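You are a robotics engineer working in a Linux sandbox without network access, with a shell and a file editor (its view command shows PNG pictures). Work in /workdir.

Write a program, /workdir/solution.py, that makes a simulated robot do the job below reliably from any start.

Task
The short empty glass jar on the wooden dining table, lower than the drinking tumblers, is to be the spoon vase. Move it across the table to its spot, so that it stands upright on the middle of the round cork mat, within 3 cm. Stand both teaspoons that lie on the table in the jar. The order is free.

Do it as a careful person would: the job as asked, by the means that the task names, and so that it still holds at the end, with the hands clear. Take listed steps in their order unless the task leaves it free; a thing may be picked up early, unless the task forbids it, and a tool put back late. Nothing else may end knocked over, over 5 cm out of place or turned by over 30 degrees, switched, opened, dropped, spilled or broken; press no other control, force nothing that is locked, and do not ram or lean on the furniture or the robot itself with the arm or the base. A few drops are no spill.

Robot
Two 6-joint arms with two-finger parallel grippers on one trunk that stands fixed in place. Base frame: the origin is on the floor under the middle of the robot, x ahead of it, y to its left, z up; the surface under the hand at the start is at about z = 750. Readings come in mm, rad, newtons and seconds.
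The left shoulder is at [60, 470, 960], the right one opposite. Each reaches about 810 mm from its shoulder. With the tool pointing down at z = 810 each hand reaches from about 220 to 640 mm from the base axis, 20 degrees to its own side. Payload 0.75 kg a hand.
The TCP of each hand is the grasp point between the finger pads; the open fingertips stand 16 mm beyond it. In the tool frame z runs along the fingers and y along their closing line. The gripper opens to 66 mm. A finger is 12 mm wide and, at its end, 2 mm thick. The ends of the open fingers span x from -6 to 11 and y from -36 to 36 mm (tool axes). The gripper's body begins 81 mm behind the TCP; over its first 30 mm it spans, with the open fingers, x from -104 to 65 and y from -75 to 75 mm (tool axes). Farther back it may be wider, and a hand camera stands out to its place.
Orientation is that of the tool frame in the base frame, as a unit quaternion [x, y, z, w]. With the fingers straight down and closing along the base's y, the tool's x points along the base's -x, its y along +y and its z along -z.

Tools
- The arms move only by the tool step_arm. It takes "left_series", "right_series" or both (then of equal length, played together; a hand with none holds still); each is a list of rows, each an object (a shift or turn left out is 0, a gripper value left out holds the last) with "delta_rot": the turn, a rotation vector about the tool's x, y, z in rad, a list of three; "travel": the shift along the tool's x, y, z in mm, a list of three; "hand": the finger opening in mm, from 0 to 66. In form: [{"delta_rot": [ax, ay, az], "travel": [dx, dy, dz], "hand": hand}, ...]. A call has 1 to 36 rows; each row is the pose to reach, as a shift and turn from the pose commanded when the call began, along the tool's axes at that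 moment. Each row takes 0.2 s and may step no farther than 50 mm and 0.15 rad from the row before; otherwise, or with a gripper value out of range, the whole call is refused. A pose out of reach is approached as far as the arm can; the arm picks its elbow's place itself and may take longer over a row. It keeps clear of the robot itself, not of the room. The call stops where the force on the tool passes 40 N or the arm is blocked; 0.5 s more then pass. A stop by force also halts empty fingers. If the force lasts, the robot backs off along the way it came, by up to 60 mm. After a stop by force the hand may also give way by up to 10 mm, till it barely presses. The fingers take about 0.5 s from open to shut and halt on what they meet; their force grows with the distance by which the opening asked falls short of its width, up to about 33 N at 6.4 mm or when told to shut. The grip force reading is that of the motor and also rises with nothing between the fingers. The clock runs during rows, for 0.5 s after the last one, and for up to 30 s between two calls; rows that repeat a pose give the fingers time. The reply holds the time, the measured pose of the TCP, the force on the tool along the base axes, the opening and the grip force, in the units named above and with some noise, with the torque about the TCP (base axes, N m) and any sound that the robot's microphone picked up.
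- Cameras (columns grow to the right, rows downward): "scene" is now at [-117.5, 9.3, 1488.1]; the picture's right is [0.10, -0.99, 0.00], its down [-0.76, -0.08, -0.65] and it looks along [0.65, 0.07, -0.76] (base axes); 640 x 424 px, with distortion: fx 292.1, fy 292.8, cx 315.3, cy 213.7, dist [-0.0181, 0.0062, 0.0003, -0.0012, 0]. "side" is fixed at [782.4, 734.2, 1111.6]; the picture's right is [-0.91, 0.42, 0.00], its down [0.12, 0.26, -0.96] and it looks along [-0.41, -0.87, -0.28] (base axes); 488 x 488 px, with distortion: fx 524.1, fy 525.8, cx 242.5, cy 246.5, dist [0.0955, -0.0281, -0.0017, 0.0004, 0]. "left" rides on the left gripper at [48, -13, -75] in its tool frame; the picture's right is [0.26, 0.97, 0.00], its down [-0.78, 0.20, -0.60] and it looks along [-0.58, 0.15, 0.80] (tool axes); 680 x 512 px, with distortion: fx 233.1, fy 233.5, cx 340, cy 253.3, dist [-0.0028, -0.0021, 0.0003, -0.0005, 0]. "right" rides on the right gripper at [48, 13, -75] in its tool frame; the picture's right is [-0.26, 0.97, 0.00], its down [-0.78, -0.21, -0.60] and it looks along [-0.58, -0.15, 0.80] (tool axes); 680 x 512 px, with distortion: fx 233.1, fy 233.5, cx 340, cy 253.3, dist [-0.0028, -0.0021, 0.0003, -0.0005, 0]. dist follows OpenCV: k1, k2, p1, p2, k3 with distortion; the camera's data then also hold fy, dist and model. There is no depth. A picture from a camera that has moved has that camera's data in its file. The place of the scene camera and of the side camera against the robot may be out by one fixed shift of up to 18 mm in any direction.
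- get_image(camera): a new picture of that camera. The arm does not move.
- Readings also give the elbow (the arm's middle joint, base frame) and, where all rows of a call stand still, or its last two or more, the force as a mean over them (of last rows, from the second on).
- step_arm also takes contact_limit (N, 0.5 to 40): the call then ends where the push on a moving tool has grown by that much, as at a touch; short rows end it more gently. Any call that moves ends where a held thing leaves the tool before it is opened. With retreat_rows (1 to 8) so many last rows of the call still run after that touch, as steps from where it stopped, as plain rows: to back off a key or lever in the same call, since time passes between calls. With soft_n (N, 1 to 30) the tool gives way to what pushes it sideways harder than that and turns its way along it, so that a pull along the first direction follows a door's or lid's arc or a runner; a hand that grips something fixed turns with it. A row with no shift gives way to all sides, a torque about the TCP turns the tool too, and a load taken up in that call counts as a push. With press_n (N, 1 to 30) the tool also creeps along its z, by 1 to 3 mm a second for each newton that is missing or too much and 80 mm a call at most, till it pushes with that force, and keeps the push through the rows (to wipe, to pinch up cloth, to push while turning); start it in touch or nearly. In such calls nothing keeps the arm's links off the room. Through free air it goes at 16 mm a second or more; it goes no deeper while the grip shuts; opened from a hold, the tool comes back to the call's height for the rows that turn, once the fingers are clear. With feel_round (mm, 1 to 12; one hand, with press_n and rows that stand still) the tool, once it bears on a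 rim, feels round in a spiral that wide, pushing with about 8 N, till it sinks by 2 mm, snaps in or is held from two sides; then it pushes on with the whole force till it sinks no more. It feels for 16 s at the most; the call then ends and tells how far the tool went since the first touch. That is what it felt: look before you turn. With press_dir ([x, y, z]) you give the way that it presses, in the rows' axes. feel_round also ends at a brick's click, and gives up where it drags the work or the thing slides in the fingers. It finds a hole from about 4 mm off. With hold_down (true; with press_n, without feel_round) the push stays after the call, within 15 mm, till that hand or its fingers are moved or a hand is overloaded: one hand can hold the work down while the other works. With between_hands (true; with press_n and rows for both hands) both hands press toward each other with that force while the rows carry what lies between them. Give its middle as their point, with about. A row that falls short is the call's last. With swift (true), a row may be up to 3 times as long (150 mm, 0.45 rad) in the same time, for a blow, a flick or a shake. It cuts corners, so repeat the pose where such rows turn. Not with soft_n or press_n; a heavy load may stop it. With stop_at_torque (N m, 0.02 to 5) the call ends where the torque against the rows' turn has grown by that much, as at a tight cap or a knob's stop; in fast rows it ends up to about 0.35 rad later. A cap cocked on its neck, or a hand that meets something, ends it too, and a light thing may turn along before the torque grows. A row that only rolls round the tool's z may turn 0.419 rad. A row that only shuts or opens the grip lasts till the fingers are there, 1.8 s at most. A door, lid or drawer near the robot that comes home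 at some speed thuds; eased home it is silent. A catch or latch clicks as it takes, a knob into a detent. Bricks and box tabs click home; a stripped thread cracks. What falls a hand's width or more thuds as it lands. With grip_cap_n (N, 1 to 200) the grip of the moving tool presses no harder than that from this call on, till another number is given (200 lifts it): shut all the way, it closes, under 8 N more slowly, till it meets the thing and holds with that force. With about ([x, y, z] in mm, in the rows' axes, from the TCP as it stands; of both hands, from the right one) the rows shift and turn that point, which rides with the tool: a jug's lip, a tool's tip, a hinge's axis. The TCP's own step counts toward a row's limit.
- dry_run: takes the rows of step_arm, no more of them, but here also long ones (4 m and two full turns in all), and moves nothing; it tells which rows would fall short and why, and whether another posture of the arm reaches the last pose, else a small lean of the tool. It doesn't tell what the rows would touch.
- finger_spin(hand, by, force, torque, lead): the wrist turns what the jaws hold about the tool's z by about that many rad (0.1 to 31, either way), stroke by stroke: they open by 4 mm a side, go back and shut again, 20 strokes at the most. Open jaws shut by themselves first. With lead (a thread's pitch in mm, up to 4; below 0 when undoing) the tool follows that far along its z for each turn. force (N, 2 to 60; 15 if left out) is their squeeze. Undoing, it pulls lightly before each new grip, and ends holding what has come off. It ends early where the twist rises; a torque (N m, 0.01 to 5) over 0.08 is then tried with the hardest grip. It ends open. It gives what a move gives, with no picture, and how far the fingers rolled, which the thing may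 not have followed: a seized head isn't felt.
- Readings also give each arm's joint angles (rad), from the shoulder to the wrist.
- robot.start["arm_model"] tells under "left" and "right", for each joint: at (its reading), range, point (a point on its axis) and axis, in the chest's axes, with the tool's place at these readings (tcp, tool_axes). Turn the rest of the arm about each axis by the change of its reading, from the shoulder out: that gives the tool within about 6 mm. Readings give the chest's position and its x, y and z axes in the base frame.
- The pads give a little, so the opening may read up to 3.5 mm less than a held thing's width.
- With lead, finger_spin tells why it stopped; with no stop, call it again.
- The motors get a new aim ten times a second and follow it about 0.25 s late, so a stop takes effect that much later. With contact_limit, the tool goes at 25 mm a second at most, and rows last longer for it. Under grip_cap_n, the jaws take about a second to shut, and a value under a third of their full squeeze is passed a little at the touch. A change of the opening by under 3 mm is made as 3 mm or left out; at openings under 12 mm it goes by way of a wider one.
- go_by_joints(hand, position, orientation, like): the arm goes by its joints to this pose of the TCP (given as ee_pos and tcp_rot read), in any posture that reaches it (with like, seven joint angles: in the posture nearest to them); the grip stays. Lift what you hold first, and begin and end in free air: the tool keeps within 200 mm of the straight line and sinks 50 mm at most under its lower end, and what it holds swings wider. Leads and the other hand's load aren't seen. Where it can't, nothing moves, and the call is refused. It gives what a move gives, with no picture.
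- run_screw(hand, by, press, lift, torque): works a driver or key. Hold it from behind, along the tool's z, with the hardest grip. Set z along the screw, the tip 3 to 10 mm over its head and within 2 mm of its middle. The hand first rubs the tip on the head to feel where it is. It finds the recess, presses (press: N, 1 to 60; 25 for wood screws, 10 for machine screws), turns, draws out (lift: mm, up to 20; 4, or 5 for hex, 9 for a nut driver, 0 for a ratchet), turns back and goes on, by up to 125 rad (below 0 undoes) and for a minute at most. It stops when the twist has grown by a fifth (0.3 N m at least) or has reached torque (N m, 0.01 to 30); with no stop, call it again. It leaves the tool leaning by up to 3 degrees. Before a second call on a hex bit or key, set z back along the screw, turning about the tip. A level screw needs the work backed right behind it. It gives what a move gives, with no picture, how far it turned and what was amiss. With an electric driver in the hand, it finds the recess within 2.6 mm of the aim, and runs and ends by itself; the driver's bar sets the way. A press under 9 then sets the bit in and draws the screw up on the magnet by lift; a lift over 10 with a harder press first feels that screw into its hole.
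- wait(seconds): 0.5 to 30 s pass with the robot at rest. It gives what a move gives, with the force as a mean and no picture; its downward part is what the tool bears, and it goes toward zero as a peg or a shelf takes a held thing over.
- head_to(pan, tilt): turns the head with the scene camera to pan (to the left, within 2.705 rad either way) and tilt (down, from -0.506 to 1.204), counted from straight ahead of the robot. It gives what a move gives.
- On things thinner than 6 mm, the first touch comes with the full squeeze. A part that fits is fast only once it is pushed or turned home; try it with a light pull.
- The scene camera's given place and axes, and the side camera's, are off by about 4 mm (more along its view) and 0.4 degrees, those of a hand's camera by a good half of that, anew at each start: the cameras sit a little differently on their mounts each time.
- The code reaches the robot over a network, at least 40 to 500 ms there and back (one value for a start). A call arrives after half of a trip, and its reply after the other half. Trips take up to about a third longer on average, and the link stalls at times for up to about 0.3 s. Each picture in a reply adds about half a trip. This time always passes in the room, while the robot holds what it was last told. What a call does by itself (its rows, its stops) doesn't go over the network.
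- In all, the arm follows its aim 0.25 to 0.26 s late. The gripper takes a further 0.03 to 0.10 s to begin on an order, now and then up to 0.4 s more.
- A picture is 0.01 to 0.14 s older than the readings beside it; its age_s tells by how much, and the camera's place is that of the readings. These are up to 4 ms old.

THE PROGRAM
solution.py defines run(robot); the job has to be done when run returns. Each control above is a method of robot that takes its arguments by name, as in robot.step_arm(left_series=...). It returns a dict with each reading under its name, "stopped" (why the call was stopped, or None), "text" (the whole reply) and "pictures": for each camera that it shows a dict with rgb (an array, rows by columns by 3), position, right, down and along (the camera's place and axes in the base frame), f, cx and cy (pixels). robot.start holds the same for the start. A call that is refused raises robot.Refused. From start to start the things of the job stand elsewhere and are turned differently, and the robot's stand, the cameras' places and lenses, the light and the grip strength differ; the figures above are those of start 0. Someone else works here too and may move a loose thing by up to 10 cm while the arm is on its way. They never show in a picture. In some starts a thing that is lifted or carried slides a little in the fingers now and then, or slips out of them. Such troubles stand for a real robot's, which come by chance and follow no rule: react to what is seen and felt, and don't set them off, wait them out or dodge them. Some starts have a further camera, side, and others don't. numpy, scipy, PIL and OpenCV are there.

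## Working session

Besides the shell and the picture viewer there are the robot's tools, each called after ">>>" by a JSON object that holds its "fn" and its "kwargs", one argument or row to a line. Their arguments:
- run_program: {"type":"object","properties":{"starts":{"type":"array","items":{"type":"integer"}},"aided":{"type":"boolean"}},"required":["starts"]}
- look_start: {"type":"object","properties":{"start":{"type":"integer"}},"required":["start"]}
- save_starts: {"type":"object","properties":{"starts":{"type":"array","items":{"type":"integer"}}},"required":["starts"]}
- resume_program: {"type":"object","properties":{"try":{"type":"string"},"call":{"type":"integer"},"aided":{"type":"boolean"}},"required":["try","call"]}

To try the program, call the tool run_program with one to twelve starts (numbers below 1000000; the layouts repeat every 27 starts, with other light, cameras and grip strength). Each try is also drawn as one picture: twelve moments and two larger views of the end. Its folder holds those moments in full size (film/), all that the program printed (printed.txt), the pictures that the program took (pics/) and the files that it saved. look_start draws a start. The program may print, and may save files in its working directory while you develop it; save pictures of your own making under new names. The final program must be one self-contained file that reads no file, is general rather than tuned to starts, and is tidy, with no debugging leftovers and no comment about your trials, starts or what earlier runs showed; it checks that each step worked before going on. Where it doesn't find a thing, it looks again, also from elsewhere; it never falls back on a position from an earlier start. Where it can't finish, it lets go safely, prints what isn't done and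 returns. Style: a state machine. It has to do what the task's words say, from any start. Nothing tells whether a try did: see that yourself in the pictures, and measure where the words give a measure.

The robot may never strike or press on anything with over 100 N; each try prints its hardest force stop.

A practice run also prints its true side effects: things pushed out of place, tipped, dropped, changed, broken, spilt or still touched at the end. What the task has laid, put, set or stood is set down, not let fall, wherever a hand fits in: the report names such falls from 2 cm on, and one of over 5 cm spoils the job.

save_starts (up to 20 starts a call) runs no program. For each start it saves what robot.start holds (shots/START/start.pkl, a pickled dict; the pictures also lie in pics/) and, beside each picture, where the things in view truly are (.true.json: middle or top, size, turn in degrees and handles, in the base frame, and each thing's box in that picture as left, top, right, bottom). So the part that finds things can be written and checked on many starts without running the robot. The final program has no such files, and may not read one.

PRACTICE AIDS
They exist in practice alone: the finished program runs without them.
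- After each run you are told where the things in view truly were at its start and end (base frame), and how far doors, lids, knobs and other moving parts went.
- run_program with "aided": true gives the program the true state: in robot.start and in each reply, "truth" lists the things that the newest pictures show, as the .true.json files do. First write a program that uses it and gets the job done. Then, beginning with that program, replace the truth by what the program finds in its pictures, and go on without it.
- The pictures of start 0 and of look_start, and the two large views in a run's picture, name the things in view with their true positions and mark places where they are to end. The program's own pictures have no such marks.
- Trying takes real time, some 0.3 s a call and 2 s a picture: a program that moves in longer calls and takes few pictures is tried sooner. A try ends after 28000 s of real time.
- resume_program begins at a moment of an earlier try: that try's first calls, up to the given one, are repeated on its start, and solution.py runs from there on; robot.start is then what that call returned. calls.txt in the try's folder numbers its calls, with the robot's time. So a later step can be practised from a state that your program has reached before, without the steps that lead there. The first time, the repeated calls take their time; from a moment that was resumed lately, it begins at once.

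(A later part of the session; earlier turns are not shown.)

```bash
cd /workdir && cat src/b_vision.py; cat dev/build.py dev/wrap.py dev/lg.sh
```

```text
# ------------------------------------------------------------------------------- shapes
# A shape's outline(eye) gives points on its outline and their tangents, in the shape's own
# frame, running counter-clockwise as seen from the eye (K x 3, so K outlines at once).
# Its contrast(step) tells how much a step in (light, steel, cork), inside less outside, is its edge.

def membership(labels):
    """A points x parts matrix that tells to which part of an outline each point belongs."""
    return (np.array(labels)[:, None] == np.unique(labels)).astype(float)


class Mat:
    clear_edge = 0.08
    parts = membership(np.arange(40) // 8)

    def outline(self, eye):
        a = np.linspace(0, 2 * np.pi, 40, endpoint=False)
        points = np.c_[MAT_RADIUS * np.cos(a), MAT_RADIUS * np.sin(a), np.full(40, MAT_HEIGHT)]
        return points[None], np.c_[-np.sin(a), np.cos(a), 0 * a][None]

    def contrast(self, step):
        return np.maximum(step[..., 2] + 0.3 * step[..., 0], -0.5 * step[..., 1])


class Spoon:
    clear_edge = 0.1
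    END_WIDTH, NECK_WIDTH, NECK_X, BOWL_WIDTH = 7.7, 3.6, 28.0, 14.7  # half widths
    HANDLE_Z, BOWL_Z = 3.0, 6.5

    def __init__(self, first=-SPOON_HALF, reversed_edge=-1.0):
        self.reversed_edge = reversed_edge
        x = np.linspace(4 - SPOON_HALF, self.NECK_X - 4, 10)
        side = np.c_[x, -np.interp(x, (-SPOON_HALF, self.NECK_X), (self.END_WIDTH, self.NECK_WIDTH)),
                     np.full(10, self.HANDLE_Z)]
        a = np.linspace(-2.5, 2.5, 13)
        length = (SPOON_HALF - self.NECK_X) / 2
        bowl = np.c_[SPOON_HALF + length * (np.cos(a) - 1), self.BOWL_WIDTH * np.sin(a),
                     np.full(13, self.BOWL_Z)]
        end = [(-SPOON_HALF, y, self.HANDLE_Z) for y in (-2.5, 0, 2.5)]
        points = np.vstack([side, side * (1, -1, 1), bowl, end])
        tangents = np.vstack([[(1, 0, 0)] * 10, [(-1, 0, 0)] * 10,
                              np.c_[-np.sin(a), self.BOWL_WIDTH / length * np.cos(a), 0 * a],
                              [(0, -1, 0)] * 3])
        wanted = points[:, 0] >= first
        self.points, self.tangents = points[wanted], tangents[wanted]
        self.parts = membership(np.repeat(range(6), (10, 10, 4, 5, 4, 3))[wanted])

    def outline(self, eye):
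        return self.points[None], self.tangents * np.sign(eye[:, 2])[:, None, None]

    def contrast(self, step):
        return np.maximum(step[..., 1], -self.reversed_edge * step[..., 1])


class Vessel:
    """An upright body of revolution, from its profile and the number of points per piece."""

    def __init__(self, profile, counts, darker, lighter, clear_edge):
        self.radius, self.z = np.array(profile, float).T
        self.counts, self.clear_edge = counts, clear_edge
        self.darker, self.lighter = darker, lighter
        self.parts = membership(np.arange(2 * sum(counts)) * 6 // (2 * sum(counts)))

    def outline(self, eye):
        radius, z = self.radius, self.z
        flare = np.diff(radius) / np.diff(z)
        away = np.maximum(np.hypot(eye[:, :1], eye[:, 1:2]), 1.0)
        grazing = np.arccos(np.clip((radius[:-1] + flare * (eye[:, 2:] - z[:-1])) / away, -1, 1))
        facing = np.arctan2(eye[:, 1:2], eye[:, :1])

        def place(r, height, angle):
            r, height, angle = np.broadcast_arrays(r, height, facing + angle)
            return np.stack([r * np.cos(angle), r * np.sin(angle), height], -1)

        def half(side, ahead):
            share = (np.arange(self.counts[0]) + 0.5 + ahead) / self.counts[0]
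            angle = share * grazing[:, 1:2]
            ring = (angle - ahead / self.counts[0] * grazing[:, 1:2] > grazing[:, :1]).astype(int)
            pieces = [place(radius[ring], z[ring], side * angle)]
            for k, count in enumerate(self.counts[1:], 1):
                share = (np.arange(count) + 0.5 + ahead) / count
                pieces.append(place(radius[k] + share * (radius[k + 1] - radius[k]),
                                    z[k] + share * (z[k + 1] - z[k]), side * grazing[:, k:k + 1]))
            return np.concatenate(pieces, 1)

        points = np.concatenate([half(1, 0), half(-1, 0)], 1)
        return points, 10 * (np.concatenate([half(1, 0.02), half(-1, -0.02)], 1) - points)

    def contrast(self, step):
        return np.maximum(-self.darker * step[..., 0], self.lighter * step[..., 0])


class Fingertips:
    clear_edge = 0.5

    def __init__(self, opening):
        y = opening / 2
        corners = np.array([(14.4, y + 12, -10), (9.1, y + 1, 16), (9.1, y, 16), (-0.7, y, 16),
                            (-5.6, y, -10)])
        edges = ((0, 1, (0.3, 0.5, 0.7, 0.9)), (2, 3, (0.3, 0.5, 0.7)), (3, 4, (0.15, 0.3, 0.45)))
        points = np.array([corners[a] + k * (corners[b] - corners[a])
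                           for a, b, shares in edges for k in shares])
        tangents = np.array([corners[b] - corners[a] for a, b, shares in edges for _ in shares])
        self.points = np.vstack([points, points * (1, -1, 1)])
        self.tangents = np.vstack([tangents, tangents * (-1, 1, -1)]) / 20
        self.parts = membership(np.arange(20) // 10)

    def outline(self, eye):
        return self.points[None], self.tangents[None]

    def contrast(self, step):
        return -step[..., 0]


MAT, SPOON = Mat(), Spoon()
HELD_SPOON = Spoon(first=-36.0, reversed_edge=0.4)
STANDING_SPOON = Spoon(reversed_edge=0.4)
JAR = Vessel(JAR_PROFILE, (5, 8, 2, 2), darker=1.0, lighter=0.3, clear_edge=0.1)
TUMBLER = Vessel(((28, 0), (29, 4), (33.3, 115)), (1, 14), darker=0.8, lighter=1.0, clear_edge=0.1)
SHAKER = Vessel(((18, 0), (19, 4), (22, 35), (16, 66), (18, 77)), (3, 4, 4, 1),
                darker=1.0, lighter=1.0, clear_edge=0.3)


# ------------------------------------------------------------------------------- vision

FINGER_SHADOW = np.array([(-1, 0, 16), (9, 0, 16), (17, 23, -29), (28, 22, -43), (28, 45, -52),
                          (10, 45, -70), (-24, 0, -72), (-24, 0, -56)], float)


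class View:
    """One picture. For a hand camera, arm is the arm that carries it."""

    def __init__(self, picture, arms, camera, fingers_hide=True):
        self.name = camera
        self.arm = arms.get(camera)
        self.readings = {arm: arm.q.copy() for arm in arms.values()}
        u, _, v = np.linalg.svd(np.array([picture[k] for k in ("right", "down", "along")]).T)
        self.told = make_pose(picture["position"], u @ v)
        self.focal = np.array([picture["f"], picture.get("fy", picture["f"])])
        self.centre = np.array([picture["cx"], picture["cy"]])
        self.distortion = np.array(picture.get("dist", np.zeros(5)), float)
        self.rgb = np.asarray(picture["rgb"], np.float32)[..., :3]
        self.free = np.ones(self.rgb.shape[:2], np.float32)
        self.layers = {}
        if self.arm:
            self.mount = invert(self.arm.chain.forward(self.arm.q)) @ self.told
            if fingers_hide:
                self.hide_fingers(self.arm.belief)
        else:
            black = (self.rgb.max(-1) < 90) & (np.ptp(self.rgb, axis=-1) < 22)
            black = cv2.morphologyEx(black.astype(np.uint8), cv2.MORPH_OPEN, np.ones((9, 9), np.uint8))
            self.free -= cv2.dilate(black, np.ones((7, 7), np.uint8))

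    def hide_fingers(self, belief):
        to_camera = invert(nudged(self.mount, belief[self.name + " camera"]))
        for side in (1, -1):
            v = carry(to_camera, (FINGER_SHADOW + (0, self.arm.opening / 2, 0)) * (1, side, 1))
            corners = (v[:, :2] / v[:, 2:] * self.focal + self.centre).round().astype(np.int32)
            cv2.fillPoly(self.free, [corners], 0)
        self.free = cv2.erode(self.free, np.ones((11, 11), np.uint8))

    def pose(self, belief):
        if not self.arm:
            return nudged(self.told, belief[self.name + " camera"])
        tool = self.arm.tool(belief, self.readings[self.arm])
        return tool @ nudged(self.mount, belief[self.name + " camera"])

    def unknowns(self):
        return {self.name + " camera"} | (self.arm.unknowns() if self.arm else set())

    def pixels(self, points):
        """Where points given in the camera's frame show."""
        depth = np.maximum(points[..., 2], 1.0)
        x, y = points[..., 0] / depth, points[..., 1] / depth
        k1, k2, p1, p2, k3 = self.distortion.tolist()
        r = np.minimum(x * x + y * y, 4.0)
        scale = 1 + r * (k1 + r * (k2 + r * k3))
        return np.stack([x * scale + 2 * p1 * x * y + p2 * (r + 2 * x * x),
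                         y * scale + 2 * p2 * x * y + p1 * (r + 2 * y * y)], -1) * self.focal + self.centre

    def sample(self, pixels, blur):
        """(light, steel, cork, free) at these pixels (K x M x 2); free is 0 where nothing shows."""
        blur = round(blur, 1)
        if blur not in self.layers:
            rgb = cv2.GaussianBlur(self.rgb, (0, 0), blur)
            red, green, blue = np.moveaxis(rgb, -1, 0)
            self.layers[blur] = np.dstack([np.log(rgb.mean(-1) + 10), (blue - 0.65 * red) / 100,
                                           np.log((green + 15) / (red + 15)), self.free])
        return cv2.remap(self.layers[blur], pixels.astype(np.float32), None, cv2.INTER_LINEAR,
                         borderMode=cv2.BORDER_CONSTANT)

    def trace(self, shape, poses):
        """A shape's outline at poses in the camera's frame: points, pixels, outward normals."""
        axes, places = poses[:, :3, :3].transpose(0, 2, 1), poses[:, None, :3, 3]
        points, tangents = shape.outline(-np.einsum("kij,kj->ki", axes, places[:, 0]))
        seen = points @ axes + places
        pixels = self.pixels(seen)
        along = self.pixels(seen + 0.2 * tangents @ axes) - pixels
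        along /= np.linalg.norm(along, axis=-1, keepdims=True) + 1e-9
        return points, pixels, np.stack([-along[..., 1], along[..., 0]], -1)

    def scores(self, shape, poses, slack):
        """How well the shape shows at each pose in the camera's frame, give or take slack mm."""
        scale = self.focal[0] / max(np.median(np.linalg.norm(poses[:, :3, 3], axis=1)), 60.0)
        blur = max(0.5, 0.5 * slack * scale)
        scores = []
        for first in range(0, len(poses), 8000):
            _, pixels, normals = self.trace(shape, poses[first:first + 8000])
            across = normals * (0.4 + blur)
            along = across[..., ::-1] * (1, -1)
            inside, outside, beyond, ahead, behind = (
                self.sample(pixels + offset, blur)
                for offset in (-across, across, 3 * across, along, -along))
            free = np.minimum(inside[..., 3], beyond[..., 3]) > 0.99
            edge = shape.contrast(inside - outside)
            clutter = sum(np.maximum(shape.contrast(step), shape.contrast(-step))
                          for step in (ahead - behind, outside - beyond))
            support = free * np.tanh(edge / (shape.clear_edge + clutter))
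            parts = (support @ shape.parts + 0.4) / (free @ shape.parts + 1)
            whole = support.sum(1) / np.maximum(free.sum(1), 0.75 * free.shape[1])
            weakest = np.sort(parts, 1)[:, :2].mean(1)
            scores.append(np.sqrt(np.maximum(whole, 0) * np.maximum(weakest, 0)))
        return np.concatenate(scores)

    def edges(self, shape, pose, reach):
        """The strongest edge within reach pixels of each point of the outline.

        Gives the points, their edges' pixels, the normals, and the edges' strength, which
        is below 0 where a point is hidden.
        """
        points, pixels, normals = (a[0] for a in self.trace(shape, pose[None]))
        offsets = np.arange(-reach - 1.5, reach + 1.6, 0.5)
        profile = self.sample(pixels[:, None] + normals[:, None] * offsets[:, None], 0.7)
        strength = shape.contrast(profile[:, :-4] - profile[:, 4:]) / shape.clear_edge
        offsets = offsets[2:-2]
        best = 1 + np.argmax((strength * np.exp(-0.5 * (offsets / reach) ** 2))[:, 1:-1], 1)
        before, peak, after = (strength[np.arange(len(best)), best + k] for k in (-1, 0, 1))
        fine = np.clip(0.5 * (before - after) / np.minimum(before - 2 * peak + after, -1e-6), -1, 1)
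        found = pixels + normals * (offsets[best] + 0.5 * fine)[:, None]
        free = profile[..., 3].min(1) > 0.99
        return points, found, normals, np.where(free, np.maximum(peak, 0), -1.0)


def poses_at(places, yaws=(0.0,)):
    """Upright poses at all these places, each with all these yaws."""
    poses = np.array([make_pose(axes=about_z(yaw)) for yaw in yaws])[None].repeat(len(places), 0)
    poses[..., :3, 3] = np.asarray(places)[:, None]
    return poses.reshape(-1, 4, 4)


def bare_table(x, y):
    return np.full(np.shape(x), TABLE_Z)


def grid(area, step, floor):
    x, y = np.meshgrid(*(np.arange(low, high + 0.01, step) for low, high in area), indexing="ij")
    return np.stack([x, y, floor(x, y)], -1)


def around(place, radius):
    return tuple((centre - radius, centre + radius) for centre in place[:2])


def runs_on(view, pose):
    """Whether a piece of cutlery, at this pose in the camera's frame, is longer than a spoon."""
    probes = [[(x, y, Spoon.HANDLE_Z) for y in (-20, -3, 0, 3, 20)] for x in (-88, 88)]
    _, steel, _, free = np.moveaxis(view.sample(view.pixels(carry(pose, probes)), 0.7), -1, 0)
    ridge = steel[:, 1:-1].max(1) - np.maximum(steel[:, 0], steel[:, -1])
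    return bool(np.any(ridge * free.min(1) > 1.5 * SPOON.clear_edge))


def search(view, belief, shape, area, count, floor):
    """The likeliest places of a shape that rests in an area, as (score, pose), best first.

    floor gives the height of the surface at places.
    """
    to_camera = invert(view.pose(belief))
    step = {MAT: 6.0, SPOON: 3.0}.get(shape, 3.5)
    places, yaws, turns = grid(area, step, floor), (0.0,), np.zeros(1)
    if shape is SPOON:
        flat = view.sample(view.pixels(carry(to_camera, places + Spoon.HANDLE_Z * UP)), 0.7)
        ridge = cv2.morphologyEx(flat[..., 1].copy(), cv2.MORPH_TOPHAT, np.ones((7, 7), np.uint8))
        ridge *= cv2.erode(flat[..., 3], np.ones((3, 3), np.uint8))
        places = places.reshape(-1, 3)[np.argsort(-ridge, axis=None)[:500 + ridge.size // 20]]
        yaws, turns = np.arange(0, 360, 6) * DEG, np.add.outer((0, 180), range(-4, 5, 2)) * DEG
    poses = poses_at(places.reshape(-1, 3), yaws)
    scores = view.scores(shape, to_camera @ poses, step)
    found = []
    for _ in range(count + 3):
        best = poses[np.argmax(scores)]
        scores[np.linalg.norm(poses[:, :3, 3] - best[:3, 3], axis=1) < 32] = -1
        close = poses_at(grid(around(best[:, 3], 2 * step), step / 3, floor).reshape(-1, 3),
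                         heading(best[:, 0]) + turns.ravel())
        fine = view.scores(shape, to_camera @ close, step / 2)
        best = close[np.argmax(fine)]
        if not (shape is SPOON and runs_on(view, to_camera @ best)):
            found.append((float(fine.max()), best))
    return sorted(found, key=lambda entry: -entry[0])[:count]
import sys; from load import source
open('/workdir/solution.py','w').write(source()+('' if 'final' in sys.argv else open('/workdir/dev/wrap.py').read()))


# ======================================================================= dev wrapper
import pickle as _pk, time as _tm, traceback as _tb
np.set_printoptions(precision=1,suppress=True,linewidth=200)
_L=[]; _OUT=[]; _TRUTH={}; _T=[0]
def say(*a): _OUT.append(f'{_T[0]:6.1f} #{len(_L)} '+' '.join(str(x) for x in a))
class _Rec:
    def __init__(s,r): s._r=r; s.Refused=r.Refused; s.start=r.start; s._note(r.start)
    def _note(s,rep):
        _T[0]=rep.get('t',_T[0])
        if rep.get('truth'):
            for n in {t['name'] for t in rep['truth']}: _TRUTH[n]=[t for t in rep['truth'] if t['name']==n and 'centre' in t]
    def __getattr__(s,n):
        def f(**k):
            try: rep=getattr(s._r,n)(**k)
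            except s.Refused as e: _L.append((n,k,str(e))); raise
            _L.append((n,k,rep)); s._note(rep)
            if rep.get('stopped'): say('STOPPED',rep['stopped'][:110])
            return rep
        return f
def _wrap(cls,name,after=None,before=None):
    o=getattr(cls,name) if cls else globals()[name]
    def f(*a,**k):
        if before: before(*a,**k)
        r=o(*a,**k)
        if after: after(r,*a,**k)
        return r
    f.__name__=name
    if cls: setattr(cls,name,f)
    else: globals()[name]=f
def _err(thing,b):
    p=thing.pose(b); key={'mat':'cork trivet','jar':'empty jelly jar','spoon':'teaspoon'}[thing.name]
    c=p[:3,3]+p[:3,2]*{'mat':6,'jar':44,'spoon':3.5}[thing.name]
    T=_TRUTH.get(key)
    if not T: return f'at {c}'
    t=min(T,key=lambda t:np.linalg.norm(c-t['centre'])); o=f'at {c} err {c-t["centre"]}'
    if thing.name=='spoon' and not thing.holder: o+=f' yaw {(heading(p[:,0])/DEG-t["yaw"]+180)%360-180:.1f}'
    return o
_M=[None]; _S=[None]
_wrap(Match,'__init__',lambda r,m,*a,**k:_M.__setitem__(0,m))
_wrap(None,'search',lambda r,v,b,sh,area,n,fl:say('  search',v.name,{MAT:'mat',JAR:'jar',SPOON:'spoon',SHAKER:'shaker',TUMBLER:'tumbler'}[sh],*[f'{s:.2f}@{p[0,3]:.0f},{p[1,3]:.0f}' for s,p in r]) if n>1 else None)
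_wrap(None,'track',lambda r,b,v,t,*a,**k:say('  track',v.name,t.name,r,f'q{_M[0].quality:.2f} v{_M[0].visible:.2f}','MOVED' if b.mean is _M[0].belief.mean and r else '',_err(t,b),('inhand '+str(b[t.name]*[1,1,1,57,57,57])) if t.holder else ''))
_wrap(Job,'measure_mount',lambda r,j,v:say('  mount',v.name,f'q{_M[0].quality:.2f}',j.belief[v.name+' camera'][:3],'joints',j.belief[v.name+' joints']/DEG))
_wrap(Plan,'__init__',lambda r,p,o,ob,why,*a:say('  plan',why,p.arm.side,f'cost {p.cost:.1f} room {p.room:.0f}',[np.round(np.array(x)/DEG).tolist() for x in (p.settings or ())[:2]],np.round(p.start/DEG).tolist()))
_wrap(Arm,'move',lambda r,a,g,**k:say('    move',a.side[0],np.round(a.tool()[:3,3]).astype(int),'miss',a.miss(g),f'rot{np.linalg.norm(difference(g,a.tool())[3:])/DEG:.1f}','lag',np.round((a.q-a.aim)*1000).astype(int),f'w{a.opening:.1f}'))
_wrap(Arm,'swing',lambda r,a,g:say('    swing',a.side,a.tool()[:3,3],'dq',np.round((a.q-g)*1000).astype(int),f'w{a.opening:.1f}'))
_wrap(Arm,'grip',lambda r,a,w:say('    grip',a.side,w,a.opening))
_wrap(Arm,'touch_down',lambda r,a,g,b:say('  touch',r,a.miss(g)))
_wrap(Setback,'__init__',lambda r,e,m:say('SETBACK',m))
for _n in 'survey calibrate approach_jar grip_jar carry_jar set_jar approach_spoon grip_spoon carry_spoon stand_spoon count_spoons let_go'.split():
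    if hasattr(Job,_n): _wrap(Job,_n,before=lambda j,_n=_n:say('STATE',_n))
_run=run
def run(robot,save=True):
    t0=_tm.process_time()
    try: _run(_Rec(robot))
    except Exception:
        say(_tb.format_exc()); print(_tb.format_exc()[-600:])
    say('cpu',_tm.process_time()-t0)
    if save:
        open('log.txt','w').write('\n'.join(_OUT)+'\n'); _pk.dump((robot.start,_L),open('log.pkl','wb'))
#!/bin/bash
# lg.sh run [from-pattern] [exclude]
f=$(ls -d /workdir/runs/*$1*/log.txt | tail -1)
sed -n "/${2:-STATE}/,\$p" $f | grep -vE "${3:-zzzz}" | sed 's/  */ /g; s/\[ /[/g' | cut -c1-${4:-150}
```

```bash
cd /workdir && dev/lg.sh 008_start5 "STATE carry_spoon" "move|search" 190 | head -40; cat dev/refused.py dev/replay.py dev/t_plan.py dev/load.py; python3 dev/refused.py 008_start5 | cut -c1-600 | head
```

```text
 98.6 #73 STATE carry_spoon
 99.8 #74 grip right 66.0 65.5
 99.8 #74 plan a place to look from right cost 0.9 room 194 [] [19.0, 21.0, 83.0, 57.0, 66.0, -92.0]
 102.6 #76 swing right [485.2 -155.9 1014.2] dq [-1 -3 2 -5 1 7] w65.5
 102.6 #77 track right jar True q0.88 v1.00 at [485.2 7.4 806.1] err [-1.8 2.4 0.1] 
 102.6 #77 plan the jar's mouth left cost 1.3 room 68 [-59.0, 12.0] [41.0, 26.0, 96.0, -34.0, -30.0, 32.0]
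 104.9 #79 STATE let_go
 108.6 #81 swing left [581.1 266.9 834.3] dq [0 0 6 2 -5 -1] w13.7
 115.1 #87 touch True [-1.7 0.1 -0.5]
 116.5 #88 grip left 40.0 38.5
 120.2 #90 STATE survey
 122.4 #91 swing left [251.7 659.6 1002.3] dq [0 -2 -5 8 2 -4] w39.6
 125.3 #93 swing right [251.4 -661.1 1002.3] dq [5 -1 -5 -4 0 -2] w65.5
 126.3 #95 track scene mat True q0.97 v1.00 at [483. 6.9 755.8] err [-2. 1.9 -0.2] 
 126.3 #95 track scene jar True q1.00 v1.00 at [485.1 7.3 806.1] err [-1.9 2.3 0.1] 
 126.3 #95 track scene spoon True q0.97 v1.00 at [530. 248.2 753.5] err [-3. 2.2 0.5] yaw 0.0 
 126.3 #95 STATE approach_spoon
 126.3 #95 plan the spoon left cost 2.2 room 162 [-4.0, 0.0] [25.0, 33.0, 65.0, 1.0, 78.0, 45.0]
 130.8 #96 swing left [533.4 251.5 931.2] dq [-1 1 5 -4 0 3] w39.6
 132.2 #97 grip left 66.0 65.9
 132.2 #98 track left spoon True q0.89 v1.00 at [530.6 248.2 753.5] err [-2.4 2.2 0.5] yaw -0.2 
 132.2 #98 plan the spoon left cost 1.9 room 162 [-4.0, 0.0] [25.0, 33.0, 65.0, 1.0, 78.0, 45.0]
 132.2 #98 STATE grip_spoon
 134.4 #99 grip left 40.0 39.6
 137.1 #101 track left spoon True q1.00 v0.58 at [530.6 248.3 753.5] err [-2.4 2.3 0.5] yaw -0.2 
 138.6 #103 track left spoon True q1.00 v0.53 at [530.4 248.2 753.5] err [-2.6 2.2 0.5] yaw -0.2 
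 143.0 #107 touch True [-1.1 2.4 0.4]
 144.4 #108 grip left 0.0 13.7
 146.4 #109 STATE carry_spoon
 147.6 #110 grip right 66.0 65.5
 147.6 #110 plan a place to look from right cost 0.9 room 194 [] [19.0, 21.0, 83.0, 57.0, 66.0, -92.0]
 150.5 #112 swing right [484.8 -156.9 1014.7] dq [-2 -6 4 -5 -1 1] w65.5
 150.5 #113 track right jar True q0.88 v1.00 at [485.1 7. 806.1] err [-1.9 2. 0.1] 
 150.5 #113 plan the jar's mouth left cost 1.3 room 68 [-59.0, 12.0] [41.0, 26.0, 96.0, -34.0, -30.0, 31.0]
 152.8 #115 STATE let_go
 156.3 #117 swing left [583.5 264.2 833. ] dq [0 2 3 4 -2 5] w13.7
 160.9 #121 touch True [-0.9 -0.2 -1.4]
 162.3 #122 grip left 40.0 37.4
 166.1 #124 STATE survey
 168.2 #125 swing left [252.3 659.1 1002.1] dq [5 -4 -3 4 -2 5] w40.0
from load import *
st,L=pickle.load(open(glob.glob(f'runs/*{sys.argv[1]}*/log.pkl')[0],'rb')); last=st
for i,(n,k,r) in enumerate(L):
    if isinstance(r,str):
        h=k.get('hand','left'); o='left' if h=='right' else 'right'
        print(i+1,n,h,np.round(last[h+'_ee_pos']),np.degrees(last[h+'_joint angles']).round(),'->',np.round(k.get('position',0)),np.degrees(k.get('like',0)).round(),'other',np.round(last[o+'_ee_pos']),r[:60])
    elif 'left_ee_pos' in r: last=r
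from load import *
class Stop(BaseException): pass
class Fake:
    class Refused(Exception): pass
    def __init__(s,start,L,stop): s.start=start; s.L=L; s.i=0; s.stop=stop
    def __getattr__(s,n):
        def f(**k):
            if s.i>=min(s.stop,len(s.L)) or s.L[s.i][0]!=n: raise Stop
            r=s.L[s.i][2]; s.i+=1
            if isinstance(r,str): raise s.Refused(r)
            return r
        return f
def replay(run,stop=10**6,patch=None):
    """returns module, job, views{call:view}, marks{call:[(pixels,colour)]}"""
    M=types.ModuleType('M'); exec(compile(source()+open('/workdir/dev/wrap.py').read(),'sol','exec'),M.__dict__)
    if patch: patch(M)
    start,L=pickle.load(open(glob.glob(f'/workdir/runs/*{run}*/log.pkl')[0],'rb')); views={}; marks={}; jobs=[]
    def seen(r,v,*a,**k): v.n=len(M._L); views[v.n]=v; v.belief0=M.copy.deepcopy(jobs[0].belief); v.truth=dict(M._TRUTH)
    M._wrap(M.View,'__init__',seen); M._wrap(M.Job,'__init__',before=lambda j,r:jobs.append(j))
    def matched(r,m,v,shape,first,rel,*a,**k):
        marks.setdefault(v.n,[]).append((v.trace(shape,rel(m.belief)[None])[1][0],(0,255,0) if m.good() else (0,0,255)))
    M._wrap(M.Match,'__init__',matched)
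    def searched(r,v,b,shape,*a):
        if r: marks.setdefault(v.n,[]).append((v.trace(shape,(M.invert(v.pose(b))@r[0][1])[None])[1][0],(255,255,0)))
    M._wrap(None,'search',searched)
    try: M.run(Fake(start,L,stop),save=False)
    except Stop: pass
    return M,jobs[0],views,marks
def draw(v,marks,z=1,crop=None):
    im=cv2.resize((v.rgb[...,::-1]*(.6+.4*v.free[...,None])).astype(np.uint8),None,fx=z,fy=z,interpolation=cv2.INTER_CUBIC)
    for px,c in marks:
        for a in px: cv2.circle(im,tuple(np.clip((a+.5)*z,-99,5000).astype(int).tolist()),1,c,-1)
    if crop: x,y,w,h=[int(c*z) for c in crop]; im=im[y:y+h,x:x+w].copy()
    cv2.putText(im,f'{v.n} {v.name}',(4,14),0,.5,(0,255,255)); return im
def sheet(ims,cols=2,path='/workdir/v/a.jpg'):
    h=max(i.shape[0] for i in ims); w=max(i.shape[1] for i in ims)
    ims=[np.pad(i,((0,h-i.shape[0]),(0,w-i.shape[1]),(0,0))) for i in ims]; cols=min(cols,len(ims))
    while len(ims)%cols: ims.append(ims[0]*0)
    cv2.imwrite(path,np.vstack([np.hstack(ims[i:i+cols]) for i in range(0,len(ims),cols)]),[1,88])
if __name__=='__main__':
    ns=[int(a) for a in sys.argv[2].split(',')]
    M,j,V,K=replay(sys.argv[1],max(ns))
    crop=eval(sys.argv[4]) if len(sys.argv)>4 else None
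    print('\n'.join(l[:190] for l in M._OUT if int(l.split('#')[1].split()[0]) in ns))
    sheet([draw(V[n],K.get(n,[]),float(sys.argv[3]) if len(sys.argv)>3 else 1,crop) for n in ns],int(sys.argv[5]) if len(sys.argv)>5 else 2)
from load import *
class R:
    class Refused(Exception): pass
for s in range(int(sys.argv[1]),int(sys.argv[2])):
    R.start=pickle.load(open(f'shots/{s}/start.pkl','rb')); T=alltruth(s); j=S.Job(R); b=j.belief; t0=time.time()
    for a in j.arms.values():
        a.q=min(a.courses([S.make_pose((250,-660*a.chain.sign,1000),S.tool_axes(-.6*a.chain.sign,0))]),key=lambda e:e[0])[1][0]
    g=lambda k:[t for t in T if k in t['name']]; P=lambda t,z=750:S.make_pose([*t['centre'][:2],z],S.about_z(np.radians(t['yaw'])))
    j.mat.put(b,P(g('triv')[0]),np.ones(6)); j.jar.put(b,P(g('jar')[0]),np.ones(6)); j.bystanders=[(*t['centre'][:2],24,835) for t in g('shaker')]
    o=f'{s:2d}'
    def show(f):
        try: p=f()
        except S.Setback as e: return None,' FAIL'
        return p,f' {p.arm.side[0]} c{p.cost:.0f} r{min(p.room,99):.0f} '+' '.join(f'{np.ravel(x)[0]/S.DEG:.0f}' for x in p.settings[:2])
    o+=' jar'+show(j.plan_jar)[1]; j.jar.put(b,P(g('triv')[0],762),np.ones(6))
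    for t in sorted(g('spoon'),key=lambda t:t['centre'][1]):
        j.spoon.put(b,P(t),np.ones(6)); j.standing=1; p,x=show(j.plan_spoon); o+=' | spoon'+x
        if p:
            j.worker=p.arm; j.spoon.put(b,S.invert(S.handle_grip(P(t),p.settings[0],0))@P(t),np.ones(6),p.arm); o+=' in'+show(j.plan_way_in)[1]; j.spoon.holder=None
    print(o,f'{time.time()-t0:.1f}s')
import glob,types,pickle,json,sys,time,numpy as np,cv2
np.set_printoptions(precision=2,suppress=True,linewidth=170)
def source(): return ''.join(open(f).read() for f in sorted(glob.glob('/workdir/src/*.py')))
S=types.ModuleType('S'); exec(compile(source(),'sol','exec'),S.__dict__)
def alltruth(s):
    T={}
    for f in glob.glob(f'/workdir/shots/{s}/pics/*.true.json'):
        for t in json.load(open(f))['things']:
            if 'centre' in t: T[(t['name'],tuple(t['centre']))]=t
    return list(T.values())
79 go_by_joints left [ 639.  214. 1098.] [ 30.  21.   0.  78. -53.  24.  76.] -> [ 401.  103. 1257.] [  39.   -9.    0.   97. -109.  -22.  111.] other [ 494. -162. 1028.] it found no way there; nothing moved
115 go_by_joints left [ 642.  214. 1099.] [ 30.  21.   0.  78. -53.  24.  76.] -> [ 401.  103. 1257.] [  39.   -9.    0.   97. -109.  -22.  111.] other [ 494. -162. 1028.] it found no way there; nothing moved
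153 go_by_joints left [ 640.  212. 1100.] [ 30.  21.   0.  78. -54.  24.  76.] -> [ 401.  103. 1257.] [  39.   -9.    0.   97. -109.  -22.  111.] other [ 494. -163. 1029.] it found no way there; nothing moved
```

```bash
cd /workdir && cat > /tmp/x.py <<'E'
import sys; sys.path.insert(0,'dev')
from load import *
st,L=pickle.load(open(glob.glob('runs/008_start1/log.pkl')[0],'rb'))
import collections
c=collections.Counter((n,tuple(r.get('pictures',{}))) for n,k,r in L if not isinstance(r,str))
print(c)
t=0;d=collections.Counter()
for n,k,r in L:
    if 't' in r: d[n]+=r['t']-t; t=r['t']
print(d)
for n,k,r in L:
    if n=='go_by_joints': print(r['text'][:300]); break
E
python3 /tmp/x.py; dev/lg.sh 008_start1 "STATE carry_spoon" "search" 170 | head -120
```

```text
Counter({('step_arm', ()): 84, ('go_by_joints', ()): 51, ('get_image', ('right',)): 24, ('get_image', ('left',)): 13, ('head_to', ()): 7, ('get_image', ('scene',)): 7, ('wait', ()): 2})
Counter({'step_arm': 136.19999999999996, 'go_by_joints': 102.70000000000006, 'head_to': 8.200000000000005, 'wait': 3.6999999999999815})
t: 1.7
left_ee_pos: [342.6, 90.1, 1045.5]
left_tcp_rot: [0.0, 1.0, 0.005, -0.004]
left_contact_force: [-0.6, 0.2, -0.6]
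left_torque: [0.13, 0.02, 0.01]
left_grip_width: 66.0
left_finger_force: 0.0
left_joint angles: [0.932, 0.428, 0.0, 1.019, 0.0, 1.709, 0.93]
left_elbow: [166.9, 327.0, 1207.9]
righ
 121.6 #89 STATE carry_spoon
 122.8 #90 grip right 66.0 66.0
 122.8 #90 plan a place to look from right cost 1.2 room 194 [] [15.0, 31.0, 68.0, 45.0, 68.0, -79.0]
 124.8 #91 swing right [571. -199.4 1011.9] dq [0 -2 10 1 -4 -7] w66.0
 124.8 #92 track right jar True q0.88 v1.00 at [600. -39.2 806.1] err [-1. 9.8 0.1] 
 124.8 #92 plan the jar's mouth left cost 9.9 room 77 [-31.0, 4.0] [47.0, 47.0, 43.0, -24.0, 29.0, 31.0]
 128.1 #94 swing left [540.7 12.9 1145.8] dq [2 6 -12 -3 7 6] w13.7
 129.4 #95 swing left [591.6 -32.6 1021.2] dq [-3 1 4 7 3 -4] w13.4
 129.4 #95 STATE stand_spoon
 130.4 #96 move l [593 -36 1025] miss [-1.3 1.5 -0.4] rot0.4 lag [-2 15 4 8 6 -7] w13.4
 130.4 #97 track right jar True q0.88 v1.00 at [599.9 -39.3 806.1] err [-1.1 9.7 0.1] 
 130.4 #97 track right spoon True q0.68 v1.00 at [599.2 -37.7 967.2] err [0.2 13.3 3.2] inhand [-2.9 0.2 -2.5 3.6 -2. 1.3]
 132.4 #98 move l [593 -37 989] miss [0.4 -0.2 4. ] rot0.6 lag [-1 11 7 10 7 -9] w13.4
 133.7 #99 move l [593 -37 986] miss [0.5 0.2 7.7] rot0.7 lag [4 59 4 7 8 -5] w13.4
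 134.7 #100 move l [594 -36 997] miss [-0.8 -0.3 -3.4] rot0.5 lag [3 57 8 -4 7 4] w13.4
 134.7 #101 track right jar True q0.94 v1.00 at [599.9 -39.3 806.1] err [-1.1 9.7 0.1] 
 134.7 #101 track right spoon True q0.80 v1.00 at [598.7 -36.3 938.1] err [0.7 14.7 4.1] inhand [-3. 0.4 -3. 5.5 -1.9 2.2]
 136.5 #102 move l [592 -37 988] miss [0.9 -0.4 5.3] rot0.9 lag [-1 11 10 8 8 -3] w13.4
 137.7 #103 move l [593 -36 985] miss [-0. -1.3 7.7] rot0.9 lag [2 54 15 0 5 4] w13.4
 138.8 #104 move l [593 -36 989] miss [0.3 -1. 4.5] rot0.7 lag [0 54 24 4 -6 -3] w13.4
 139.8 #105 move l [595 -36 999] miss [-1.6 -1.5 -6.2] rot0.6 lag [-5 52 12 8 3 -5] w13.4
 142.2 #106 move l [590 -37 946] miss [1.5 0.7 4.8] rot0.4 lag [-3 8 8 8 2 -5] w13.4
 143.5 #107 move l [592 -34 947] miss [-0.8 -2.4 4.3] rot0.8 lag [0 53 17 15 -1 -10] w13.4
 144.5 #108 move l [592 -36 953] miss [-0.9 0.2 -1.4] rot0.5 lag [-2 55 13 0 6 -1] w13.4
 147.2 #110 move l [586 -33 902] miss [-0.8 0.2 0.2] rot0.2 lag [-4 7 -4 17 4 -20] w13.4
 148.8 #112 grip left 40.0 40.3
 150.3 #113 move l [566 -24 917] miss [0.4 -0.3 4.1] rot0.5 lag [-5 52 5 5 -5 -3] w40.3
 152.1 #114 move l [530 -8 971] miss [0.8 0.6 0.6] rot0.3 lag [-2 53 0 -11 -1 13] w40.3
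 152.1 #115 plan a place to look from left cost 1.5 room 122 [] [43.0, 25.0, 71.0, 3.0, 41.0, -0.0]
 154.3 #116 swing left [501.6 52.3 1016.1] dq [3 3 3 -8 2 10] w40.3
 154.3 #117 STATE survey
 156.5 #118 swing right [251.5 -661.1 1001.8] dq [3 2 -8 1 1 -4] w66.0
 159.9 #120 swing left [252. 659.9 1001. ] dq [-1 1 -4 9 -1 -4] w40.3
 161.0 #122 track scene mat True q0.97 v1.00 at [596.7 -39.3 755.6] err [-1.3 9.7 -0.4] 
 161.0 #122 track scene jar True q0.91 v1.00 at [599.7 -39.2 806.1] err [-1.3 9.8 0.1] 
 161.0 #122 track scene spoon True q0.94 v1.00 at [465.6 -152.4 753.5] err [1.6 7.6 0.5] yaw 0.5 
 161.0 #122 STATE approach_spoon
 161.0 #122 plan the spoon right cost 0.9 room 103 [8.0, 0.0] [32.0, 26.0, 79.0, 3.0, 73.0, 123.0]
 166.5 #124 swing right [463.9 -194.3 928.9] dq [-3 -4 5 11 -4 -6] w66.0
 167.7 #125 grip right 66.0 66.0
 167.7 #126 track right spoon True q0.94 v1.00 at [465.5 -152.4 753.5] err [1.5 7.6 0.5] yaw 0.8 
 167.7 #126 plan the spoon right cost 0.4 room 102 [8.0, 0.0] [32.0, 26.0, 79.0, 3.0, 73.0, 122.0]
 167.7 #126 STATE grip_spoon
 170.1 #127 grip right 40.0 40.1
 172.6 #128 move r [465 -209 826] miss [-0.3 -1.8 -0.3] rot0.3 lag [4 6 -4 -3 7 2] w40.1
 172.6 #129 track right spoon True q1.00 v0.69 at [465.2 -152.2 753.5] err [1.2 7.8 0.5] yaw 0.8 
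 174.3 #130 move r [463 -210 790] miss [1. -0.6 0.2] rot0.3 lag [-2 3 2 -3 1 6] w40.1
 174.3 #131 track right spoon True q1.00 v0.58 at [465.2 -152. 753.5] err [1.2 8. 0.5] yaw 0.7 
 175.8 #132 move r [465 -210 773] miss [-0.6 -0.5 0.4] rot0.3 lag [-2 4 12 -1 0 2] w40.1
 176.8 #133 move r [465 -210 770] miss [-0.8 -0.4 -0.7] rot0.2 lag [-2 2 12 6 3 -5] w40.1
 177.8 #134 move r [465 -210 767] miss [-1.1 -0.4 -0.7] rot0.3 lag [-2 1 12 6 2 -7] w40.3
 178.9 #135 move r [466 -210 767] miss [-1.7 -0.7 -4.5] rot0.4 lag [-2 -7 10 6 9 -9] w40.8
 178.9 #135 touch True [-1.7 -0.7 -1.6]
 180.3 #136 grip right 0.0 13.4
 182.8 #137 STOPPED stopped in row 7 (right hand): the held thing left the tool; the commanded pose is now the measured one
 182.8 #137 SETBACK the right arm stopped in row 7 (right hand): the held thing left the tool; the commanded pose is now the measured one
 182.8 #137 STATE let_go
 186.1 #139 grip right 40.0 40.1
 187.7 #140 move r [467 -213 875] miss [-2. -0.2 -7.4] rot1.0 lag [2 26 11 2 -4 -5] w40.1
 189.7 #141 move r [468 -220 960] miss [-1.3 0.6 -7.9] rot1.3 lag [1 23 15 4 -12 -1] w40.1
 189.7 #141 STATE survey
 193.0 #143 swing right [249.7 -660.2 1000.7] dq [2 0 -3 -4 1 2] w40.1
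 194.2 #145 track scene mat True q0.97 v1.00 at [596.5 -39.2 755.6] err [-1.5 9.8 -0.4] 
 194.2 #145 track scene jar True q0.94 v1.00 at [599.5 -39.2 806.1] err [-1.5 9.8 0.1] 
 194.2 #145 track scene spoon True q0.94 v1.00 at [465.5 -165.3 753.5] err [1.5 8.7 0.5] yaw 0.3 
 194.2 #145 STATE approach_spoon
 194.2 #145 plan the spoon right cost 0.9 room 112 [8.0, 0.0] [31.0, 25.0, 81.0, 3.0, 72.0, 120.0]
 199.6 #147 swing right [464. -207.1 928.1] dq [0 -1 3 4 0 1] w40.1
 201.0 #148 grip right 66.0 66.0
 201.0 #149 track right spoon True q0.97 v1.00 at [465.5 -165.4 753.5] err [1.5 8.6 0.5] yaw 0.8 
 201.0 #149 plan the spoon right cost 0.4 room 112 [8.0, 0.0] [31.0, 25.0, 81.0, 3.0, 72.0, 120.0]
 201.0 #149 STATE grip_spoon
 203.2 #150 grip right 40.0 40.1
 205.6 #151 move r [466 -223 828] miss [-0.7 -1.1 -2.1] rot0.4 lag [2 2 -1 -2 6 5] w40.1
 205.6 #152 track right spoon True q1.00 v0.72 at [465.4 -165.4 753.5] err [1.4 8.6 0.5] yaw 0.8 
 207.3 #153 move r [464 -223 790] miss [0.9 -0.4 0.1] rot0.5 lag [-4 -1 5 2 0 2] w40.1
 207.3 #154 track right spoon True q1.00 v0.58 at [465.3 -165.2 753.5] err [1.3 8.8 0.5] yaw 0.8 
 209.0 #155 move r [464 -224 771] miss [1.3 0.4 2.5] rot0.4 lag [-2 3 13 2 6 3] w40.1
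 210.1 #156 move r [465 -222 767] miss [-0. -1.3 -0. ] rot0.2 lag [4 5 9 -4 8 3] w40.1
 211.1 #157 move r [467 -222 767] miss [-1.7 -1.9 -4.1] rot0.5 lag [6 -2 -3 6 9 1] w40.8
 211.1 #157 touch True [-1.7 -1.9 -1.6]
 212.5 #158 grip right 0.0 13.4
 214.6 #159 move r [467 -224 835] miss [-1. 3.1 2.1] rot0.3 lag [1 43 14 7 -5 -16] w13.4
 214.6 #159 STATE carry_spoon
 216.2 #160 grip left 66.0 66.0
 216.2 #160 plan a place to look from left cost 1.6 room 135 [] [22.0, 36.0, 59.0, 50.0, 60.0, -72.0]
 218.4 #161 swing left [570. 121.1 1011.2] dq [1 -3 14 0 -7 -3] w66.0
 218.4 #162 track left jar True q0.85 v1.00 at [599.1 -38.9 806.1] err [-1.9 10.1 0.1] 
 218.4 #162 plan the jar's mouth right cost 3.2 room 76 [63.0, 12.0] [31.0, 40.0, 62.0, 67.0, 33.0, -79.0]
 223.4 #165 swing right [506.9 -104.7 1236.7] dq [6 3 1 -6 3 7] w13.0
 224.8 #166 swing right [601.7 -33.1 1017.3] dq [0 -2 10 7 -5 -9] w12.5
 224.8 #166 STATE stand_spoon
 225.8 #167 move r [603 -32 1019] miss [-0.7 -0.7 1.2] rot0.4 lag [-3 9 13 -8 -2 2] w12.5
 225.8 #168 track left jar True q0.85 v1.00 at [598.9 -38.7 806.2] err [-2.1 10.3 0.2] 
 225.8 #168 track left spoon True q0.72 v1.00 at [605.4 -33.2 966.3] err [-2.6 3.8 -5.7] inhand [-5.3 -0.6 -1.6 2.6 -4.5 -2. ]
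 227.8 #169 move r [606 -31 984] miss [0.3 1. 2.7] rot0.3 lag [2 5 18 1 -5 -4] w12.5
 227.8 #170 track left jar True q0.85 v1.00 at [598.6 -38.8 806.2] err [-2.4 10.2 0.2] 
 227.8 #170 track left spoon True q0.76 v1.00 MOVED at [602.8 -19.7 940.2] err [-1.2 18.3 6.2] inhand [-20.1 4.7 6.2 5. -6.9 4.5]
 229.6 #171 move r [603 -41 978] miss [-0.4 0.4 -1. ] rot0.6 lag [1 51 8 -11 5 10] w12.5
 231.8 #172 move r [601 -41 935] miss [0.4 -1.2 -0.1] rot0.3 lag [1 8 -4 -8 10 11] w12.5
 234.3 #174 move r [599 -49 887] miss [-0.8 0.2 -1.1] rot0.4 lag [4 2 -2 -7 2 9] w12.5
 235.9 #176 grip right 40.0 39.6
 237.3 #177 move r [591 -70 899] miss [-0.2 0.3 2.1] rot0.4 lag [3 51 -2 -13 -5 12] w39.6
 239.2 #178 move r [575 -108 953] miss [0.4 1. -0.5] rot0.7 lag [1 48 2 8 -3 -20] w39.6
 239.2 #179 plan a place to look from right cost 1.6 room 122 [] [39.0, 15.0, 87.0, -5.0, 40.0, 2.0]
 242.6 #181 swing right [494.1 -122.6 1156.8] dq [0 2 2 -2 3 0] w39.6
 244.0 #182 swing right [493.1 -119.8 1019. ] dq [2 3 -3 10 0 -4] w39.6
 244.0 #183 STATE survey
 247.5 #185 swing right [250.7 -660.8 1001.1] dq [2 -3 -1 -3 -4 1] w39.6
 249.7 #186 swing left [250.2 662.1 1002.5] dq [2 1 -5 -4 2 1] w66.0
 250.8 #188 track scene mat True q0.95 v1.00 at [595.7 -38.9 755.6] err [-2.3 10.1 -0.4] 
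 250.8 #188 track scene jar True q0.91 v1.00 at [598.5 -38.9 806.1] err [-2.5 10.1 0.1] 
 250.8 #188 cpu 22.000578809
```

```bash
cd /workdir && python3 dev/replay.py 008_start1 168,170,173,175,179,183 1.6 "(200,40,300,330)" 3
```

```text
Setback: the jar does not show where it was.
Setback: the right arm stopped in row 7 (right hand): the held thing left the tool; the commanded pose is now the measured one.
 225.8 #168   search left jar 0.67@598,-36 0.13@590,-47 0.13@590,-47
 225.8 #168   track left jar True q0.85 v1.00  at [598.9 -38.7 806.2] err [-2.1 10.3  0.2] 
 225.8 #168   track left spoon True q0.72 v1.00  at [605.4 -33.2 966.3] err [-2.6  3.8 -5.7] inhand [-5.3 -0.6 -1.6  2.6 -4.5 -2. ]
 227.8 #170   search left jar 0.60@598,-36 0.12@577,-61 0.12@577,-61
 227.8 #170   track left jar True q0.85 v1.00  at [598.6 -38.8 806.2] err [-2.4 10.2  0.2] 
 227.8 #170   track left spoon True q0.76 v1.00 MOVED at [602.8 -19.7 940.2] err [-1.2 18.3  6.2] inhand [-20.1   4.7   6.2   5.   -6.9   4.5]
 239.2 #179   plan a place to look from right cost 1.6 room 122 [] [39.0, 15.0, 87.0, -5.0, 40.0, 2.0]
 244.0 #183 STATE survey
```

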